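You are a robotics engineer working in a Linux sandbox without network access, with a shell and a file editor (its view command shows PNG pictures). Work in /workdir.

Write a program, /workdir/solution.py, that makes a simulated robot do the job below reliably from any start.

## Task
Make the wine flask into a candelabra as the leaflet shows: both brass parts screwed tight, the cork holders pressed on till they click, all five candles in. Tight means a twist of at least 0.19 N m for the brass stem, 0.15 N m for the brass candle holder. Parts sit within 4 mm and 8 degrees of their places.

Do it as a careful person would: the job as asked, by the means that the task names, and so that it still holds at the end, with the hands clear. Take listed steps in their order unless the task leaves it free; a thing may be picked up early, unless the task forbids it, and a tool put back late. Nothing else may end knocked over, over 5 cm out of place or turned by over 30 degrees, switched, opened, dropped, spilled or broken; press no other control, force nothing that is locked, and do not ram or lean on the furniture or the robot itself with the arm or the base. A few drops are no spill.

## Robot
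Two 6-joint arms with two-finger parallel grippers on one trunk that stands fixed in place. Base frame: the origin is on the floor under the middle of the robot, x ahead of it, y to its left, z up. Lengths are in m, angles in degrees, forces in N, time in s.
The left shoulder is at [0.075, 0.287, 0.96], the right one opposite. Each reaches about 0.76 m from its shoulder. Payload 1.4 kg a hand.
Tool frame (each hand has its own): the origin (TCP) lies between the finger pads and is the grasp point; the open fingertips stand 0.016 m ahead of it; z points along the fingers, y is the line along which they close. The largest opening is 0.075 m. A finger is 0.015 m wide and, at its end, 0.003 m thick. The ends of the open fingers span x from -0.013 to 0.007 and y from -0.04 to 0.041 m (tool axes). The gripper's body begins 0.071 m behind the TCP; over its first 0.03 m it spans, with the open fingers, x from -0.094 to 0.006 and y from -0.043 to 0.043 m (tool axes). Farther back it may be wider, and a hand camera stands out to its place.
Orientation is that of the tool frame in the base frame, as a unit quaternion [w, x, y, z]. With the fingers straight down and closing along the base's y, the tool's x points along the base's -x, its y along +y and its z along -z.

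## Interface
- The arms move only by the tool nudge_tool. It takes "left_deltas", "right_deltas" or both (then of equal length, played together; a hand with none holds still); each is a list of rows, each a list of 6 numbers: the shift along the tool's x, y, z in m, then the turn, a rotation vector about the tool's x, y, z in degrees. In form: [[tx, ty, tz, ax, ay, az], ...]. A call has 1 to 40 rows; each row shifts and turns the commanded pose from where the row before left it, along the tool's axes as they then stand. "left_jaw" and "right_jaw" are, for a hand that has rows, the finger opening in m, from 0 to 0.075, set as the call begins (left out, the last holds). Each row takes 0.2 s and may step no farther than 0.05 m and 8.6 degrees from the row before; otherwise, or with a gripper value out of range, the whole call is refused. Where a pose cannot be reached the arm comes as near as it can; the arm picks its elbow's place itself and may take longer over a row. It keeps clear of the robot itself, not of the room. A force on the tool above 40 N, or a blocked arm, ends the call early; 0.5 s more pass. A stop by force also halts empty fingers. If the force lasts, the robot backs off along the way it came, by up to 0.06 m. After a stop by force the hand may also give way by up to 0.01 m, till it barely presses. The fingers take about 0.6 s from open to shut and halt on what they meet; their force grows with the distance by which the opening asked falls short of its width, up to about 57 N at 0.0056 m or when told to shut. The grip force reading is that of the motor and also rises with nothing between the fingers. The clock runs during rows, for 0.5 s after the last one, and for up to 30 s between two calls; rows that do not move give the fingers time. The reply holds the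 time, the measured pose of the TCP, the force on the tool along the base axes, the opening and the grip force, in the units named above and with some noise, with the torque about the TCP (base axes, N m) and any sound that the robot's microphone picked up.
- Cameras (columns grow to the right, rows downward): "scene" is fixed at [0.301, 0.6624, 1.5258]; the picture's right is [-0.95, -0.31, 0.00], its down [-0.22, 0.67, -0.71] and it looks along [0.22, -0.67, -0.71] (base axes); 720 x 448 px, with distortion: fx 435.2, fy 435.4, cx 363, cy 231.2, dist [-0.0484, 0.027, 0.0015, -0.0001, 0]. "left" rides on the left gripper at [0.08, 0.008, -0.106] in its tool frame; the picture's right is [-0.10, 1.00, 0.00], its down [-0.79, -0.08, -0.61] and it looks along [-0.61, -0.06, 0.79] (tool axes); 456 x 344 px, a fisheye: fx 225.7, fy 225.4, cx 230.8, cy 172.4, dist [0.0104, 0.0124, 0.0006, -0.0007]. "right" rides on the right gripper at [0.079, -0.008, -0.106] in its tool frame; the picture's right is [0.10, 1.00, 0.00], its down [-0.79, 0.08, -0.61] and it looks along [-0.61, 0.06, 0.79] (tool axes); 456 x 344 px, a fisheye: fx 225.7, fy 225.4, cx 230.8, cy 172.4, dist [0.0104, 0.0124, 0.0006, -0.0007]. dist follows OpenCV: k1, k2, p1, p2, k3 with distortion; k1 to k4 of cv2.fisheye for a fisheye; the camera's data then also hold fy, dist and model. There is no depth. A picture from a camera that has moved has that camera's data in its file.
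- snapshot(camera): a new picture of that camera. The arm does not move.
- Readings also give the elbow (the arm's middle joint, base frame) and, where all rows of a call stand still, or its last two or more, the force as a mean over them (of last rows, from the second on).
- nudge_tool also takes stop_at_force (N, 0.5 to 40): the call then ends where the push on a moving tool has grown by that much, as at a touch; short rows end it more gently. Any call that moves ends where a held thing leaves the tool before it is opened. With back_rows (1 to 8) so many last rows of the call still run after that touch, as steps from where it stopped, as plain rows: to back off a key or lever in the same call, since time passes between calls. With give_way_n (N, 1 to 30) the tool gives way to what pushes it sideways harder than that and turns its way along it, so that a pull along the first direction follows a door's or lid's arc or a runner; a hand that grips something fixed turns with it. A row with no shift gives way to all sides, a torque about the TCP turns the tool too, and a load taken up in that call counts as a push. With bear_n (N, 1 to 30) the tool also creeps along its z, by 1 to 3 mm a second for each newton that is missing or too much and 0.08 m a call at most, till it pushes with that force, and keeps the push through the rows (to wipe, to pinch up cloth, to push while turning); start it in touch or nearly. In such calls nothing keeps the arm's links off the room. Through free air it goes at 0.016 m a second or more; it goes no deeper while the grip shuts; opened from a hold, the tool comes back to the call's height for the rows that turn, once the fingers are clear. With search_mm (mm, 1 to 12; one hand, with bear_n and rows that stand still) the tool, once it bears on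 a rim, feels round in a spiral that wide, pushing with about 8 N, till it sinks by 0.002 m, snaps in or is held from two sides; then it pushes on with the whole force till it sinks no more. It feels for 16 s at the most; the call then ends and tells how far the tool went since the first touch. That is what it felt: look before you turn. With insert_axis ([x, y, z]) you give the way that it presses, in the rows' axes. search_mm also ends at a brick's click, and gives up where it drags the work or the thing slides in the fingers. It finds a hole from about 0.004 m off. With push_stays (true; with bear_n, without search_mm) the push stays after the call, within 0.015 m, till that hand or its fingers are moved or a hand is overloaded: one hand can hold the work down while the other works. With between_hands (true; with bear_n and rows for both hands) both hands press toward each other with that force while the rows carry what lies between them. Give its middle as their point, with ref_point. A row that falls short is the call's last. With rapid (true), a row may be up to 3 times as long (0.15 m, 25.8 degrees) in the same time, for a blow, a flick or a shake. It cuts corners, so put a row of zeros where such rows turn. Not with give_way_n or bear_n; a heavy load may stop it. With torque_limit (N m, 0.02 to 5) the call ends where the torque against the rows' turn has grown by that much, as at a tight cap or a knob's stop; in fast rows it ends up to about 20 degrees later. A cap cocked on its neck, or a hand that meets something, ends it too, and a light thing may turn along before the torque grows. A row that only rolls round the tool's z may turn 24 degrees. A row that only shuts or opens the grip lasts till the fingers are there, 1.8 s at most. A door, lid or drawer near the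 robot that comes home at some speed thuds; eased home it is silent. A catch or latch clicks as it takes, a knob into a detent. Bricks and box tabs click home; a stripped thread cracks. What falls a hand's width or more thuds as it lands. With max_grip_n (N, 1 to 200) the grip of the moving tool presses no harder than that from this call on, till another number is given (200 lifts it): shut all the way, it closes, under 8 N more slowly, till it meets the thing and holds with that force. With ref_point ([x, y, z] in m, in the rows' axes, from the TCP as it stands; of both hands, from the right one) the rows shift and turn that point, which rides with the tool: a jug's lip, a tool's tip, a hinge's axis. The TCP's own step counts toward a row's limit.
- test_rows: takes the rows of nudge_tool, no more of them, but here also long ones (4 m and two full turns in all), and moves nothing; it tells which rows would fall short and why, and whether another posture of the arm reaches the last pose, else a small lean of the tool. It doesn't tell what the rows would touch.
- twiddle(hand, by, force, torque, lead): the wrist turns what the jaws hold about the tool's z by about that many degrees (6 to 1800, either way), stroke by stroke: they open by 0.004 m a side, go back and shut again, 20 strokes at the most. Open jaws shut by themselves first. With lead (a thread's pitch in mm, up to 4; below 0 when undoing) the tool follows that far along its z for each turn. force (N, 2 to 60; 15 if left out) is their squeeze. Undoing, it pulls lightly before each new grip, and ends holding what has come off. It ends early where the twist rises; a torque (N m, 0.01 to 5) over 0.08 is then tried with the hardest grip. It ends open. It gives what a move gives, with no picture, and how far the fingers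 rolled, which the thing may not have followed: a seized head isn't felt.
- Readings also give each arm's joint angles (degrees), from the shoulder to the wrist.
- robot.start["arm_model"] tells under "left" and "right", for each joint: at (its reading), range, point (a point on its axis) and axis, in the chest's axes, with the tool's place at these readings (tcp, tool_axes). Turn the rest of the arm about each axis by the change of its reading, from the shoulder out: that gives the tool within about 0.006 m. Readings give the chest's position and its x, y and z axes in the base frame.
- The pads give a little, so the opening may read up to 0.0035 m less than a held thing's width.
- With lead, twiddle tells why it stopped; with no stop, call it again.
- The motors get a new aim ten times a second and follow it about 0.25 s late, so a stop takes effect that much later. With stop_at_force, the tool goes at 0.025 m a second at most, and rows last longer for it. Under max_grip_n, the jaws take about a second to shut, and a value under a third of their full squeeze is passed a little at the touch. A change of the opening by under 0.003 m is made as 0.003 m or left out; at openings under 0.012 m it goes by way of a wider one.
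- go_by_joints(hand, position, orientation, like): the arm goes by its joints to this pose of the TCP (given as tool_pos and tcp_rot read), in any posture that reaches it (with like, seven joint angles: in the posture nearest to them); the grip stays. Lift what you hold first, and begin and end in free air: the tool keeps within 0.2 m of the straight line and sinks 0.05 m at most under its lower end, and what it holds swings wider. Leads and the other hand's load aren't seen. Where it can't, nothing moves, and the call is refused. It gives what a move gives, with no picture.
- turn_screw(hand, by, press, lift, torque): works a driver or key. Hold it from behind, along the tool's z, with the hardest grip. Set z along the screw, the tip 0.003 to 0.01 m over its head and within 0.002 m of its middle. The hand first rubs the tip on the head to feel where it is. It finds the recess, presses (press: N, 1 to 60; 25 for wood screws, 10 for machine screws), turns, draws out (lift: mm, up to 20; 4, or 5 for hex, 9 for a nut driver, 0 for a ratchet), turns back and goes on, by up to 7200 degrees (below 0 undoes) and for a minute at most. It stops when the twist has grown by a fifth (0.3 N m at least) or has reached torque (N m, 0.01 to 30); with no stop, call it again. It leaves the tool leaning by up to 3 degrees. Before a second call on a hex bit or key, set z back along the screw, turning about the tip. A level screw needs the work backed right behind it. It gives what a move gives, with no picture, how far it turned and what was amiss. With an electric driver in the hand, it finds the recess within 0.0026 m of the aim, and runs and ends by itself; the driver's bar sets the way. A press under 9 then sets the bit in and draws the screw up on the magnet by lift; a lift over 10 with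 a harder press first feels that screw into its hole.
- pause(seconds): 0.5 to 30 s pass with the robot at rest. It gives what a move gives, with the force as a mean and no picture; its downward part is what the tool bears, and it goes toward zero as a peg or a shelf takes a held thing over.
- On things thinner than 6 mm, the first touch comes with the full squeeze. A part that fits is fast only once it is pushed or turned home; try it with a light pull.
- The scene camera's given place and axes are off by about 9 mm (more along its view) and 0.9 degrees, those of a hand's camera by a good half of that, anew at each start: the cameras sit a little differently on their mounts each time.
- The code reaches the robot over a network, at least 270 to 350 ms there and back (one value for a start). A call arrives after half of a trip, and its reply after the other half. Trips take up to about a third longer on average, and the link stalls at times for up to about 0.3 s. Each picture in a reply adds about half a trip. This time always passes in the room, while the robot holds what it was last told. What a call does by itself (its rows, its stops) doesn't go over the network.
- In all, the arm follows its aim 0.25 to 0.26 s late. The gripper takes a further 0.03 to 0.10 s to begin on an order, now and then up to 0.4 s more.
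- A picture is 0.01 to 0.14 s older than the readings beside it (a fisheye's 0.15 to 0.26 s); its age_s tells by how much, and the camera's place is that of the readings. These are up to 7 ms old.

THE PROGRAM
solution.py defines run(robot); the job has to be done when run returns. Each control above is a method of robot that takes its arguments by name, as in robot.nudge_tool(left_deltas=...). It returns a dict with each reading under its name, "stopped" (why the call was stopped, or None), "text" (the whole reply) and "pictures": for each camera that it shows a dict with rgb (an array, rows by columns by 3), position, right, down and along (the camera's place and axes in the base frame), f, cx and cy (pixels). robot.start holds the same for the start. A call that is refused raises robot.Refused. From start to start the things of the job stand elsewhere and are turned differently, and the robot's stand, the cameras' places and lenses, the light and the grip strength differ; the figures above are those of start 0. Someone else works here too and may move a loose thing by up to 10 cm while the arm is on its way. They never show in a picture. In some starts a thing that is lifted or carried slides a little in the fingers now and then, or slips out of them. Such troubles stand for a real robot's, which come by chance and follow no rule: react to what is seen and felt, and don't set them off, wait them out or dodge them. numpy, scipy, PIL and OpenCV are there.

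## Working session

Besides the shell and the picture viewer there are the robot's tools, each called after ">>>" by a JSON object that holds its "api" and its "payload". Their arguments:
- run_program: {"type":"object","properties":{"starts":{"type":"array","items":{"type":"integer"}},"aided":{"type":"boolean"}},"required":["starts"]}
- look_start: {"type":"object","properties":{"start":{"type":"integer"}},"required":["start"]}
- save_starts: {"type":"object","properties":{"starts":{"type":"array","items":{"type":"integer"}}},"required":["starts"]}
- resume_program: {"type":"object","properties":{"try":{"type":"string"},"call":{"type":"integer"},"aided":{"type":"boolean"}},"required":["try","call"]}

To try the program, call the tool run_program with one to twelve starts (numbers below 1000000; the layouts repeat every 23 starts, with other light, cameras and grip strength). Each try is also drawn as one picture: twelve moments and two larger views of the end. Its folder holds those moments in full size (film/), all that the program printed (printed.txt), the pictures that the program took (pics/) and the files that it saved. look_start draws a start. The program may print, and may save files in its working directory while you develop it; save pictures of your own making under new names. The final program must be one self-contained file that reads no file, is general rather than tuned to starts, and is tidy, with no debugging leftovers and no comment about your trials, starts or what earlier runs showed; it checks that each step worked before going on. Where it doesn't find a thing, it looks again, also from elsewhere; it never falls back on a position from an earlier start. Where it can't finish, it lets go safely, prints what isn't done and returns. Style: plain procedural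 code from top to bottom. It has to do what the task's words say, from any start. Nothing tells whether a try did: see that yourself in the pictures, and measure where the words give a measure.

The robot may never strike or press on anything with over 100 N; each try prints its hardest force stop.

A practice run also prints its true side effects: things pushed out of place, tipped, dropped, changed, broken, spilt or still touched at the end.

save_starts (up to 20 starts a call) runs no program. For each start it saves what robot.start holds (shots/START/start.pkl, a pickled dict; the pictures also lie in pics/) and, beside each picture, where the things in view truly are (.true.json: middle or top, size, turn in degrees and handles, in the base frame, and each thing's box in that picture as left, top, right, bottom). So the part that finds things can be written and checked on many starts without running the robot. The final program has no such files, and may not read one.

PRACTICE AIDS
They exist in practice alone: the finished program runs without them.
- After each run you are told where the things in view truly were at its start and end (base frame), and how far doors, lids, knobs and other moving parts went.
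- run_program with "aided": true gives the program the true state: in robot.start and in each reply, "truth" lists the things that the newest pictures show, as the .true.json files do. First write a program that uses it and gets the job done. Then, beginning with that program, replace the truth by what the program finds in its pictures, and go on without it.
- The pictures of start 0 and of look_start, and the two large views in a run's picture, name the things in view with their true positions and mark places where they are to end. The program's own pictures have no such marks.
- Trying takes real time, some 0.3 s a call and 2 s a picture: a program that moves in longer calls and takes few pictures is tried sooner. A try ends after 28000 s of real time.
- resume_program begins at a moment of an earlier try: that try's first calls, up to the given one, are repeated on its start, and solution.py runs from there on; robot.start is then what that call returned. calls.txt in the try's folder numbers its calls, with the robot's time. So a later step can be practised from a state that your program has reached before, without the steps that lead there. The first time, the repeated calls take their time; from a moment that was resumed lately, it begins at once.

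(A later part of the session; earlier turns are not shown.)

```bash
cd /workdir && ls && wc -l src/*.py && cat b.sh && cat f.sh
```

```text
b.sh
exp
f.sh
old
par
pics
py
runs
shots
solution.py
src
start0
tools
v
  139 src/a_kin.py
  214 src/b_motion.py
  109 src/c_shapes.py
  142 src/d_scene.py
  214 src/e_vision.py
  217 src/f_survey.py
  246 src/g_plan.py
  241 src/h_task.py
  364 src/i_mount.py
  131 src/j_job.py
  107 src/z_dev.py
 2124 total
#!/bin/bash
# development build; optional arguments: folder:call ... to resume from
cd /workdir; cat src/[a-y]_*.py $EXTRA src/z_dev.py > solution.py
if [ -n "$1" ]; then python3 - "$@" <<'P' >> solution.py
import sys
print('_RESUME =',[(a.split(':')[0],*map(int,a.split(':')[1:])) for a in sys.argv[1:]])
P
fi
[ -n "$LIMIT" ] && echo "_LIMIT = $LIMIT" >> solution.py
python3 -B -c "import solution"
#!/bin/bash
# f.sh run from to [extra filter]
awk -F'[[|]' -v a=$2 -v b=$3 '$2+0>=a && $2+0<=b' /workdir/runs/0${1%_*}_start${1#*_}/say.txt | grep -v "${4:- tap \|  see\|  hold\|   at \|  line }" | cut -c1-${W:-170}
```

```bash
cd /workdir && cat src/a_kin.py src/b_motion.py
```

```text
"""Makes the wine flask into a candelabra. Lengths are in mm, angles in degrees, in the base frame."""
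import re
from functools import cache

import cv2
import numpy as np
from scipy.linalg import block_diag
from scipy.sparse.csgraph import dijkstra
from scipy.spatial import ConvexHull
from scipy.spatial.distance import cdist
from scipy.spatial.transform import Rotation

# ---------------------------------------------------------------- geometry and kinematics

HANDS = ('left', 'right')
SIDE = {'left': -1.0, 'right': 1.0}
OTHER = {'left': 'right', 'right': 'left'}
SHOULDER = {hand: np.array([60.0, -300 * SIDE[hand], 960.0]) for hand in HANDS}
LIMITS = np.array([[-148, 173], [-88, 118], [2, 175], [-88, 88], [2, 178], [-118, 118.0]])
WRIST_TO_TCP = np.array([44.0, 0.0, 166.3])
UP = np.array([0.0, 0.0, 1.0])
TABLE = 740.0
DICE = np.random.default_rng(0)


def norm(v):
    return np.linalg.norm(v, axis=-1)


def unit(v):
    return v / (norm(v)[..., None] + 1e-12)


def wrap(angle, period=360):
    return (angle + period / 2) % period - period / 2


def heading(v):
    return np.degrees(np.arctan2(v[..., 1], v[..., 0]))


def level(angle):
    """The level unit vector with this heading."""
    return spin(2, angle)[..., 0]


def turn(vector):
    return cv2.Rodrigues(np.radians(np.asarray(vector, float)))[0]


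def turn_vector(matrix):
    return np.degrees(Rotation.from_matrix(matrix).as_rotvec())


def between(a, b):
    return np.degrees(np.arctan2(norm(np.cross(a, b)), np.vecdot(a, b)))


def turn_onto(a, b):
    """The shortest turn that takes direction a to direction b."""
    return turn(unit(np.cross(a, b)) * between(a, b))


def spin(axis, angle):
    """Turns about a coordinate axis, for one angle or an array of them."""
    a = np.radians(angle)
    i, j = (axis + 1) % 3, (axis + 2) % 3
    R = np.zeros(np.shape(a) + (3, 3))
    R[..., axis, axis] = 1
    R[..., i, i] = R[..., j, j] = np.cos(a)
    R[..., j, i] = np.sin(a)
    R[..., i, j] = -R[..., j, i]
    return R


def attitude(yaw, pitch, roll=0):
    """Tool axes: at pitch 0 the fingers point down, at 90 they point level toward yaw."""
    return spin(2, yaw) @ spin(1, 180 - pitch) @ spin(2, roll)


def chain(hand, q):
    """Shoulder, elbow, forearm end, wrist and TCP, and the tool's axes, at joint angles q."""
    s = SIDE[hand]
    R = spin(2, s * q[..., 0])
    points = [SHOULDER[hand] + R @ [20.0, 0, 0]]
    for angle, link in ((q[..., 1], [0, 0, 264.0]), (q[..., 2] - 90, [245.0, 0, 60]), (q[..., 3], [74.0, 0, 0])):
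        R = R @ spin(1, angle)
        points.append(points[-1] + R @ link)
    R = R @ spin(2, s * (90 - q[..., 4])) @ spin(0, s * q[..., 5]) @ spin(1, 90)
    return points + [points[-1] + R @ WRIST_TO_TCP], R


def forward(hand, q):
    points, R = chain(hand, q)
    return points[-1], R


def inverse(hand, p, R):
    """Joint angles for a tool pose, and how far they are from a limit (below 0: out of reach)."""
    s = SIDE[hand]
    wrist = p - R @ WRIST_TO_TCP - SHOULDER[hand]
    swing = heading(wrist)
    A = spin(2, -swing) @ R
    aside = np.degrees(np.arcsin(np.clip(A[..., 1, 2], -1, 1)))
    dip = -heading(A[..., ::2, 2])
    roll = heading((spin(2, -aside) @ spin(1, -dip) @ A)[..., 1:, 1])
    span = np.stack([norm(wrist[..., :2]) - 20, wrist[..., 2]], -1) - 74 * level(-dip)[..., :2]
    upper, lower = 264.0, np.hypot(245, 60)
    c = (norm(span) ** 2 - upper ** 2 - lower ** 2) / (2 * upper * lower)
    bend = np.degrees(np.arccos(np.clip(c, -1, 1)))
    shoulder = 90 - heading(span) - heading(lower * level(bend) + [upper, 0, 0])
    elbow = bend + np.degrees(np.arctan2(60, 245))
    q = np.stack([s * swing, shoulder, elbow, dip - shoulder - elbow + 90, 90 - s * aside, s * roll], -1)
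    return q, np.minimum(leeway(q), bend - 10 - 100 * np.maximum(c - 1, 0))


def leeway(q):
    return np.minimum(q - LIMITS[:, 0], LIMITS[:, 1] - q).min(-1)


def nudged(values):
    """The values, then copies with each in turn a hundredth larger."""
    return values[..., None, :] + 0.01 * np.eye(values.shape[-1] + 1)[:, 1:]


def jacobian(hand, q, point=(0, 0, 0)):
    """How a point of the tool shifts, and how the tool turns, for each degree of each joint."""
    p, R = forward(hand, nudged(q))
    p = p + R @ np.asarray(point, float)
    return np.c_[p[1:] - p[0], turn_vector(R[1:] @ R[0].T)].T / 0.01


def gravity(hand, q):
    """About the torque (N m) that the arm's weight puts on each joint."""
    (shoulder, elbow, fore, wrist, _), R = chain(hand, nudged(q))
    mass_height = (0.6 * shoulder + 1.02 * elbow + 0.52 * fore + 1.27 * wrist + R @ [8.0, 0, 59])[..., 2]
    return -9.8e-3 * (mass_height[..., 1:] - mass_height[..., :1]) / np.radians(0.01)


# ---------------------------------------------------------------- the arms

FRICTION = np.array([0.42, 1.35, 0.8, 1.0, 0.75, 0.9])     # how far a moving joint trails its command
BACKLASH = np.array([0.165, 0.03, 0.04, 0.03, 0.03, 0.05])  # how far its reading is ahead of it then
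STIFFNESS = np.radians([80, 80, 80, 10, 10, 10])           # N m for each degree of lag
MIDDLE = np.array([0, 20, 90, 40, 90, 0])
PINCH = np.array([0.0, 0.0, 10.0])                         # the middle of the rounded fingertips, in tool axes
OPEN = 75.0
ARM = {}
JOB = {}


def begin_arms(robot):
    JOB.update(robot=robot, clicks=0)
    for hand in HANDS:
        ARM[hand] = dict(errors=np.zeros(29), friction=FRICTION, bias=np.zeros(6), load=0 * UP, held=None)
    take_readings(robot.start)
    for hand in HANDS:
        anchor(hand)


def anchor(hand):
    """Commands the pose that the arm has, so that the program knows where the next rows begin."""
    arm = ARM[hand]
    arm['command'] = np.clip(arm['read'], LIMITS[:, 0] + 1, LIMITS[:, 1] - 1)
    p, R = forward(hand, arm['command'])
    try:
        take_readings(JOB['robot'].go_by_joints(
            hand=hand, position=(p / 1000).tolist(), like=np.insert(arm['command'], 2, 0).tolist(),
            orientation=Rotation.from_matrix(R).as_quat(scalar_first=True).tolist()))
    except JOB['robot'].Refused as refusal:
        say('REFUSED', refusal)
        arm['command'] = arm['read'].copy()


def take_readings(reply):
    """Joins the rounded joint angles and tool pose of a reply into finer joint angles."""
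    for hand, arm in ARM.items():
        q = np.delete(np.array(reply[hand + '_joint angles'], float), 2)
        p, R = forward(hand, q)
        turned = turn_vector(Rotation.from_quat(reply[hand + '_tcp_rot'], scalar_first=True).as_matrix() @ R.T)
        J = jacobian(hand, q)
        miss = np.r_[np.array(reply[hand + '_tool_pos']) * 1000 - p, turned]
        arm['read'] = q + J.T @ np.linalg.solve(J @ J.T + 1.5 * np.eye(6), miss)
        arm['joints'] = arm.get('joints', q).clip(arm['read'] - BACKLASH, arm['read'] + BACKLASH)
        arm['opening'] = reply[hand + '_opening'] * 1000


def lag(hand):
    return ARM[hand]['command'] - ARM[hand]['read']


def joints(hand):
    """The joint readings without the gears' backlash."""
    return ARM[hand]['joints']


def joint_errors(hand, q, errors):
    """Offset, sag under weight, scale error and play of each joint."""
    offset, sag, scale = errors[..., :6], errors[..., 6:12], errors[..., 12:18]
    return offset + sag * gravity(hand, q) + scale * (q - MIDDLE) / 100 + errors[..., 23:]


def true_pose(hand, q, errors):
    """Where the tool is, given the errors of the joints and the shift and lean of the arm's base."""
    p, R = forward(hand, q + joint_errors(hand, q, errors))
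    lean = spin(0, errors[..., 21]) @ spin(1, errors[..., 22])
    return SHOULDER[hand] + errors[..., 18:21] + np.matvec(lean, p - SHOULDER[hand]), lean @ R


def tool(hand):
    return true_pose(hand, joints(hand), ARM[hand]['errors'])


def aim(hand, p, R):
    """The joint readings that put the tool truly at this pose, and their margin."""
    errors = ARM[hand]['errors']
    lean = spin(0, errors[21]) @ spin(1, errors[22])
    q, margin = inverse(hand, SHOULDER[hand] + (p - SHOULDER[hand] - errors[18:21]) @ lean, lean.T @ R)
    q = q - joint_errors(hand, q - errors[:6], errors)
    return q, np.minimum(margin, leeway(q))


def bearing(hand, q):
    """The lag at which the joints rest free of friction: it bears the hand's load and the motors' own bias."""
    return ARM[hand]['bias'] + ARM[hand]['load'] @ np.degrees(jacobian(hand, q, PINCH)[:3]) / 1000 / STIFFNESS


def play(hand, commands, still=1, jaw=None, **options):
    """Sends joint commands as rows of nudge_tool, and counts the clicks that are heard."""
    arm = ARM[hand]
    path = [arm['command']]
    for q in commands:
        q = np.clip(q, LIMITS[:, 0] + 0.2, LIMITS[:, 1] - 0.2)
        p, R = forward(hand, np.linspace(path[-1], q, 9))
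        rows = 8 * max(norm(np.diff(p, axis=0)).max() / 45, norm(turn_vector(R[:-1].mT @ R[1:])).max() / 8)
        path += list(np.linspace(path[-1], q, int(rows) + 2)[1:])
    path += [path[-1]] * still
    p, R = forward(hand, np.array(path))
    rows = np.c_[np.einsum('nij,ni->nj', R[:-1], np.diff(p, axis=0)) / 1000, turn_vector(R[:-1].mT @ R[1:])]
    if jaw is not None:
        options[hand + '_jaw'] = float(np.clip(jaw, 0, OPEN)) / 1000
    for first in range(0, len(rows), 40):
        reply = JOB['robot'].nudge_tool(**{hand + '_deltas': rows[first:first + 40].round(9).tolist()}, **options)
        take_readings(reply)
        arm.update(moved=True, command=path[min(first + 40, len(rows))])
        JOB['clicks'] += bool(re.search('heard.*(snap|click)', reply['text']))
        short = max(map(float, re.findall(r'short by ([\d.]+) m', reply['text'])), default=0)
        if reply['stopped'] or 'short' in reply['text']:
            anchor(hand)
        if reply['stopped'] or short > 0.012 or 'leant' in reply['text']:
            raise RuntimeError('the %s arm was stopped: %s' % (hand, reply['stopped'] or 'something is in its way'))


def grip(hand, opening, force=200, still=2):
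    play(hand, [], still=still, jaw=opening, max_grip_n=force)


def learn_friction(hand, way, excess):
    """Takes note that joints which went this way trailed their commands by that much more than expected."""
    arm = ARM[hand]
    arm['bias'] = (arm['bias'] + 0.4 * excess * way).clip(-2, 2)
    arm['friction'] = (arm['friction'] + 0.15 * excess * abs(way)).clip(0.7 * FRICTION, 1.4 * FRICTION)


def follow(hand, path, touching=False, **options):
    """Leads the joints along a path, each command ahead of it by the joint's friction."""
    arm, last = ARM[hand], joints(hand)
    lead = arm['command'] - last - bearing(hand, last)
    run, commands = np.zeros(6), []
    for q in path:
        way = np.sign(q - last) * (abs(q - last) > 0.04)
        lead = np.where(way, way * (arm['friction'] + BACKLASH), lead)
        run = np.where(way * run < 0, 0, run) + (q - last) * abs(way)
        for passed in ([q] if commands else [last, q]):
            commands.append(passed + lead + bearing(hand, passed))
        last = np.where(way, q, last)
    play(hand, commands, **options)
    if not touching:
        way = np.sign(run) * (abs(run) > 0.5)
        learn_friction(hand, way, way * (last - joints(hand)).clip(-1, 1))


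def glide(hand, p, R, step=8.0, **options):
    """Moves the tool along a straight line, slower toward its end."""
    p0, R0 = tool(hand)
    swing = turn_vector(R @ R0.T)
    count = int(1.4 * max(norm(p - p0), 4 * norm(swing)) / step) + 2
    shares = 1 - np.linspace(1, 0, count + 1)[1:] ** 1.5
    follow(hand, [aim(hand, p0 + s * (p - p0), turn(s * swing) @ R0)[0] for s in shares], **options)


def relax(hand):
    play(hand, [ARM[hand]['read'] + bearing(hand, joints(hand))])


def tap(hand, step):
    """Turns joints by about a small step with a short pulse; a steady push would make them stick and then jump."""
    q, way = joints(hand), np.sign(step)
    rest = ARM[hand]['read'] + bearing(hand, q)
    play(hand, [rest + way * (ARM[hand]['friction'] + 2.2 * np.sqrt(abs(step))), rest + step / 2], still=0)
    learn_friction(hand, way, np.sqrt(abs(step)) - np.sqrt((way * (joints(hand) - q)).clip(0)))


def trim(hand, point, target, tolerance, way=UP):
    """Taps the wrist joints till a point of the tool lies on the line that runs this way through the target."""
    flatten = np.c_[np.eye(2), -way[:2] / way[2]]
    unhindered = {key: ARM[hand][key] for key in ('bias', 'friction')}
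    for _ in range(14 if tolerance < 1 else 6):
        p, R = tool(hand)
        miss = flatten @ (target - p - R @ point)
        if norm(miss) < tolerance:
            return
        J = flatten @ jacobian(hand, joints(hand), point)[:3, 3:5]
        step = np.linalg.solve(J, miss).clip(-1.2, 1.2)
        tap(hand, np.r_[0, 0, 0, step * (abs(step) * norm(J.T) > 0.6 * tolerance), 0])
        say('    tap', miss.round(1))
    if norm(miss) > 1:
        ARM[hand].update(unhindered)
        relax(hand)


def dip(hand, point, drop):
    """Lowers a point of the tool by the shoulder alone, so that no other joint's friction jerks it aside.
    Where it falls short, it pushes a few newtons harder. Tells whether it got there."""
    q, shoulder = joints(hand), np.eye(6)[1] * np.sign(drop)
    goal = q + shoulder * abs(drop / jacobian(hand, q, point)[2, 1])
    follow(hand, np.linspace(q, goal, int(abs(drop) / 1.5) + 2)[1:], touching=True)
    for _ in range(4):
        short = (goal - joints(hand)) @ shoulder
        if short < 0.25 or lag(hand)[1] > FRICTION[1] + 0.6:
            break
        play(hand, [ARM[hand]['command'] + shoulder * min(short, 0.4)])
    return short < 0.25


def centre_on(hand, target, tolerance):
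    """Takes the fingertips the last few millimetres to a point."""
    for _ in range(3):
        trim(hand, PINCH, target, tolerance)
        drop = spot(hand, PINCH)[2] - target[2]
        if abs(drop) < 1.5 * tolerance:
            return
        dip(hand, PINCH, drop)


def wiggle(hand):
    """Circles the wrist's commands just past its friction, which frees a part that has caught on an edge."""
    rest = ARM[hand]['command'].copy()
    rest[3:5] = (ARM[hand]['read'] + bearing(hand, joints(hand)))[3:5]
    circle = level(np.arange(0, 721, 60))[:, :2] * np.r_[np.linspace(1, 2, 12), 0][:, None]
    play(hand, rest + FRICTION * np.pad(circle, ((0, 0), (3, 1))))
```

```bash
cd /workdir && cat src/c_shapes.py src/d_scene.py
```

```text
# ---------------------------------------------------------------- shapes

STEP = 1.0                                  # spacing of the points along an edge
FACETS = level(np.arange(24) * 15.0)


def along(a, b):
    """Evenly spaced points between a and b."""
    count = int(norm(b - a) / STEP) + 1
    return a + np.outer((np.arange(count) + 0.5) / count, b - a)


def lathe(*profile, x=0.0, sign=1, rims=(0, -1)):
    """Convex pieces turned about an upright axis from (radius, height) pairs; sign -1 makes a hollow."""
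    profile = np.array(profile, float)
    pieces = []
    for (r0, z0), (r1, z1) in zip(profile, profile[1:]):
        slope = (r1 - r0) / (z1 - z0)
        walls = np.c_[FACETS - slope * UP, slope * z0 - 0.99 * r0 - x * FACETS[:, 0]]
        sides = along(np.array([x, r0, z0, slope]), np.array([x, r1, z1, slope]))
        pieces.append(dict(sign=[sign], planes=[np.r_[walls, [[0, 0, -1, z0], [0, 0, 1, -z1]]]], sides=sides,
                           bounds=[[x, 0, (z0 + z1) / 2, 0, 0, (z1 - z0) / 2, max(r0, r1)]]))
    for r, z in profile[list(rims)]:
        out = level(np.linspace(0, 360, int(2 * np.pi * r / STEP), endpoint=False))
        pieces.append(dict(edges=np.c_[r * out + [x, 0, z], np.cross(UP, out)]))
    return pieces


def loft(*sections, sign=1):
    """Convex pieces between level rectangles, each given as (z, x0, x1, y0, y1)."""
    rings = np.array([[(x0, y0, z), (x1, y0, z), (x1, y1, z), (x0, y1, z)] for z, x0, x1, y0, y1 in sections], float)
    lines = [(ring[k - 1], ring[k]) for ring in rings[[0, -1]] for k in range(4)]
    pieces = []
    for lower, upper in zip(rings, rings[1:]):
        corners = np.r_[lower, upper]
        lines += zip(lower, upper)
        pieces.append(dict(sign=[sign], planes=[np.resize(ConvexHull(corners).equations, (26, 4))],
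                           bounds=[np.r_[corners.min(0) + corners.max(0), np.ptp(corners, axis=0), 0] / 2]))
    return pieces + [dict(edges=along(np.r_[a, unit(b - a)], np.r_[b, unit(b - a)])) for a, b in lines]


def drum(radius, z0, z1, **options):
    return lathe((radius, z0), (radius, z1), **options)


def bore(radius, z0, z1, **options):
    return drum(radius, z0, z1, sign=-1, **options)


def block(length, width, z0, z1, sign=1):
    return loft(*[(z, -length / 2, length / 2, -width / 2, width / 2) for z in (z0, z1)], sign=sign)


def shape(pieces, colour=None, coloured_from=-np.inf):
    """Joins pieces. The colour is given by the lowest and highest hue, saturation and brightness."""
    empty = dict(sign=np.zeros(0), planes=np.zeros((0, 26, 4)), bounds=np.zeros((0, 7)),
                 edges=np.zeros((0, 6)), sides=np.zeros((0, 4)))
    joined = {key: np.concatenate([none] + [piece.get(key, none) for piece in pieces]) for key, none in empty.items()}
    bounds = joined['bounds'] = joined['bounds'][joined['sign'] > 0]
    half = bounds[:, 3:6] + bounds[:, 6:] * [1, 1, 0]
    low, high = (bounds[:, :3] - half).min(0), (bounds[:, :3] + half).max(0)
    points = np.random.default_rng(0).uniform(np.maximum(low, [-np.inf, -np.inf, coloured_from]), high, (600, 3))
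    inside = ((joined['planes'] @ np.c_[points, np.ones(600)].T).max(1) < -2).any(0)
    skin = np.concatenate([joined['edges'][::11, :3]] + [r * FACETS[::2] + [x, 0, z] for x, r, z, _ in joined['sides'][::-20]])
    return dict(joined, colour=colour, core=points[inside][:40], skin=skin, middle=(low + high) / 2, size=high - low)


@cache
def fingers(opening, stout=0):
    sections = np.array(FINGER) + [2 * stout, -2 * stout, stout, opening / 2, opening / 2 + stout]
    return shape(loft(*sections) + loft(*sections * [1, 1, 1, -1, -1]), ((-60, 0, 0), (300, 1, 0.55)))


def wooden_arm(notch, web, colour):
    pegs = drum(3, 14, 26.4, x=PEG) + drum(3, 14, 26.4, x=-PEG)
    return shape(block(200, 18, 0, 14) + block(18.4, 18, *notch, sign=-1) + bore(3.45, *web) + pegs, colour)


FINGER = (-63.5, -97, 8, 2.2, 23.6), (-56.5, -60, 8.9, 2.1, 23.2), (-14.8, -27, 7.9, 0, 6.4), (12.5, -7.6, 7, 0, 2)
PALM = shape(loft(*[(z, -75, -14, -30, 30) for z in (-200, -100)], *[(z, -105, 8, -55, 55) for z in (-90, -61)]))
PEG = 86.0
WOODEN = ('dark', 'pale')
CANDLES = ('red', 'white')
SLOTS = np.arange(-2, 3) * 36.0
BRASS = (33, 0.48, 0.1), (75, 1, 9)
WOOD = (28, 0.3, 0.35), (58, 0.68, 9)
CANDLE = lathe((6.5, 0), (6.5, 75), (1.5, 83.5), rims=(0,))
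SHAPES = {
    'flask': shape(lathe((50, 0), (53.5, 12), (58, 28), (63, 46), (64.2, 62), (61.3, 80), (58, 101), rims=(0,))
                   + lathe((52, 101), (47, 110), (35.4, 123), (23.5, 136), (16.4, 151), (13.7, 163), (13.2, 176),
                           rims=(0,))
                   + drum(15.9, 176, 182, rims=()) + drum(13.1, 182, 201, rims=(1,)) + bore(8.6, 182, 201, rims=(1,)),
                   ((75, 0.1, 0.08), (150, 0.6, 0.5)), coloured_from=105),
    'stem': shape(drum(18, 0, 22) + bore(14.5, 0, 16, rims=(0,)) + drum(3, 22, 82, rims=(1,)), BRASS),
    'pan': shape(drum(29, 0, 10) + bore(27.4, 2.5, 10, rims=(0,)) + drum(9, 2.5, 10.4, rims=(1,))
                 + bore(3.3, 0, 10.4), ((5, 0.33, 0.2), (31, 1, 9))),
    'dark': wooden_arm((7, 14), (0, 7), ((5, 0.18, 0.12), (60, 0.62, 0.7))),
    'pale': wooden_arm((0, 7), (7, 14), WOOD),
    'bead': shape(lathe((10.5, 0), (13, 7), (13, 17), (10.5, 24)) + bore(3.3, 0, 24), ((-35, 0.15, 0.1), (12, 0.7, 1))),
    'dish': shape(drum(22, 0, 9) + bore(20.4, 2, 9, rims=(0,)) + bore(3.4, 0, 2), ((-60, 0, 0.45), (300, 0.11, 9))),
    'holder': shape(drum(13.8, 0, 28) + bore(7.2, 16, 28, rims=(1,)) + bore(3.3, 0, 10, rims=(0,)), BRASS),
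    'cork': shape(drum(12, 0, 28) + bore(7.2, 16, 28, rims=(1,)) + bore(3.3, 0, 10, rims=(0,)),
                  ((25, 0.28, 0.15), (64, 0.85, 9))),
    'red': shape(CANDLE, ((-25, 0.4, 0.1), (17, 1, 9))),
    'white': shape(CANDLE, ((-60, 0, 0.4), (110, 0.25, 9))),
    'rack': shape(block(184, 44, 0, 21), WOOD),
}


# ---------------------------------------------------------------- what is where: a Kalman filter over arms and things

THINGS = []
ERROR_SPREAD = np.r_[[1.2, 1.2, 1.2, 2.5, 2.5, 3], [0, .05, .12, .2, .25, .2], [.3] * 6, [5, 3, 3], [.4, .4]]
ERROR_MEAN = np.r_[[0] * 6, [0, .05, 0, .4, .6, .1], [.25, .35, .9, .5, .25, 0], [0, 0, 0], [0, 0]]
PLAY = np.array([0.15, 0.15, 0.15, 0.2, 0.2, 0.2])          # what a joint may be off by from one pose to the next
ON_TABLE = np.array([1, 1, 0.005, 0.01, 0.01, 0.4])         # how a thing that stands on the table may be off


def begin_scene(pictures):
    JOB.update(spread=np.diag(np.tile(np.r_[ERROR_SPREAD, PLAY], 2) ** 2), fallen=set(), unseen=np.ones(GRID.shape[:2]))
    for number, hand in enumerate(HANDS):
        arm, picture = ARM[hand], pictures[hand]
        arm.update(at=slice(29 * number, 29 * number + 29), errors=np.r_[ERROR_MEAN, np.zeros(6)], looked=joints(hand))
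        p, R = forward(hand, arm['read'])
        axes = Rotation.from_matrix(np.c_[picture['right'], picture['down'], picture['along']]).as_matrix()
        mount = (np.array(picture['position']) * 1000 - p) @ R, R.T @ axes
        arm['camera'] = place(dict(number=-1), hand, *mount, [5, 4, 5, 0.45, 0.45, 0.45])
        for kind, form in (('fingers', fingers(round(arm['opening'], 1))), ('palm', PALM)):
            arm[kind] = place(dict(number=-1, kind=kind, form=form), hand, np.zeros(3), np.eye(3), np.zeros(6))


def place(thing, parent, p, R, spread):
    """Sets a thing's pose on its parent (None, a hand or a thing), and how far off it may be."""
    if 'at' not in thing:
        thing['at'] = slice(len(JOB['spread']), len(JOB['spread']) + 6)
        JOB['spread'] = np.pad(JOB['spread'], (0, 6))
    thing.update(parent=parent, p=np.array(p, float), R=R)
    JOB['spread'][thing['at']] = JOB['spread'][:, thing['at']] = 0
    loosen(thing, spread)
    return thing


def add(kind, parent, p, R, spread):
    thing = dict(number=len(JOB['spread']), kind=kind, form=SHAPES[kind], belief=0.0, tints=[], mounted=False)
    THINGS.append(place(thing, parent, p, R, spread))
    return thing


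def hang(thing, parent, spread):
    """Lets a thing ride on another parent from now on."""
    (p, R), (origin, axes) = pose(thing), pose(parent)
    place(thing, parent, (p - origin) @ axes, axes.T @ R, spread)


def loosen(thing, spread):
    JOB['spread'][thing['at'], thing['at']] += np.diag(np.square(spread))


def pose(node):
    if node is None:
        return np.zeros(3), np.eye(3)
    if isinstance(node, str):
        return tool(node)
    p, R = pose(node['parent'])
    return p + R @ node['p'], R @ node['R']


def spot(node, point):
    p, R = pose(node)
    return p + R @ np.asarray(point, float)


def middle(thing):
    return spot(thing, thing['form']['middle'])


def every(*kinds):
    return [thing for thing in THINGS if thing['kind'] in kinds]


def others(*things):
    return [thing for thing in THINGS if thing not in things]


def mounted(*kinds):
    return [thing for thing in every(*kinds) if thing['mounted']]


def rides_on(node, thing):
    return node is thing or (isinstance(node, dict) and rides_on(node['parent'], thing))


def forget(thing):
    THINGS[:] = [other for other in THINGS if not rides_on(other, thing)]


def clearance(points, things):
    """About how far each point is from the nearest of these things."""
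    least = np.full(points.shape[:-1], 90.0)
    for thing in things:
        form, (p, R) = thing['form'], pose(thing)
        local = (points - p) @ R
        near = (abs(local - form['middle']) < form['size'] / 2 + 90).all(-1)
        beyond = abs(local[near][:, None] - form['bounds'][:, :3]) - form['bounds'][:, 3:6]
        aside = norm(beyond[..., :2].clip(0)) - form['bounds'][:, 6]
        least[near] = np.minimum(least[near], np.hypot(aside.clip(0), beyond[..., 2].clip(0)).min(1, initial=90))
    return least


def sensitivity(node, point):
    """How a point that rides on the node shifts, and how the node turns, with each unknown."""
    J = np.zeros((6, len(JOB['spread'])))
    while isinstance(node, dict):
        R = pose(node['parent'])[1]
        lever = np.radians(np.cross(R.T, point - pose(node)[0]).T)
        J[:, node['at']] = np.block([[R, lever], [np.zeros((3, 3)), R]])
        node = node['parent']
    if node:
        p, R = true_pose(node, joints(node), nudged(ARM[node]['errors']))
        p = p + R @ ((point - p[0]) @ R[0])
        J[:, ARM[node]['at']] = np.c_[p[1:] - p[0], turn_vector(R[1:] @ R[0].T)].T / 0.01
    return J


def learn(J, weight, pull, error):
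    """Kalman update from a fit with these normal equations and this error of its own."""
    gain = JOB['spread'] @ J.T @ np.linalg.inv(np.eye(len(J)) + weight @ (J @ JOB['spread'] @ J.T + error))
    change = gain @ pull
    JOB['spread'] -= gain @ weight @ J @ JOB['spread']
    JOB['spread'] = (JOB['spread'] + JOB['spread'].T) / 2
    for arm in ARM.values():
        arm['errors'] = arm['errors'] + change[arm['at']]
    for thing in THINGS + [arm['camera'] for arm in ARM.values()]:
        thing['p'] = thing['p'] + change[thing['at']][:3]
        thing['R'] = turn(change[thing['at']][3:]) @ thing['R']


def allow_for_play():
    """The farther an arm has gone since the last picture, the less is known of its joints' play."""
    for hand, arm in ARM.items():
        kept = np.exp(-norm(joints(hand) - arm['looked']) / 25 - 0.3 * arm.pop('moved', 0))
        play_at = np.arange(29)[23:] + arm['at'].start
        arm['errors'][23:] *= kept
        JOB['spread'][play_at] *= kept
        JOB['spread'][:, play_at] *= kept
        loosen(arm, np.sqrt(1 - kept ** 2) * np.r_[0.01 * ERROR_SPREAD, PLAY])
        arm['looked'] = joints(hand)
        arm['fingers']['form'] = fingers(round(arm['opening'], 1))
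```

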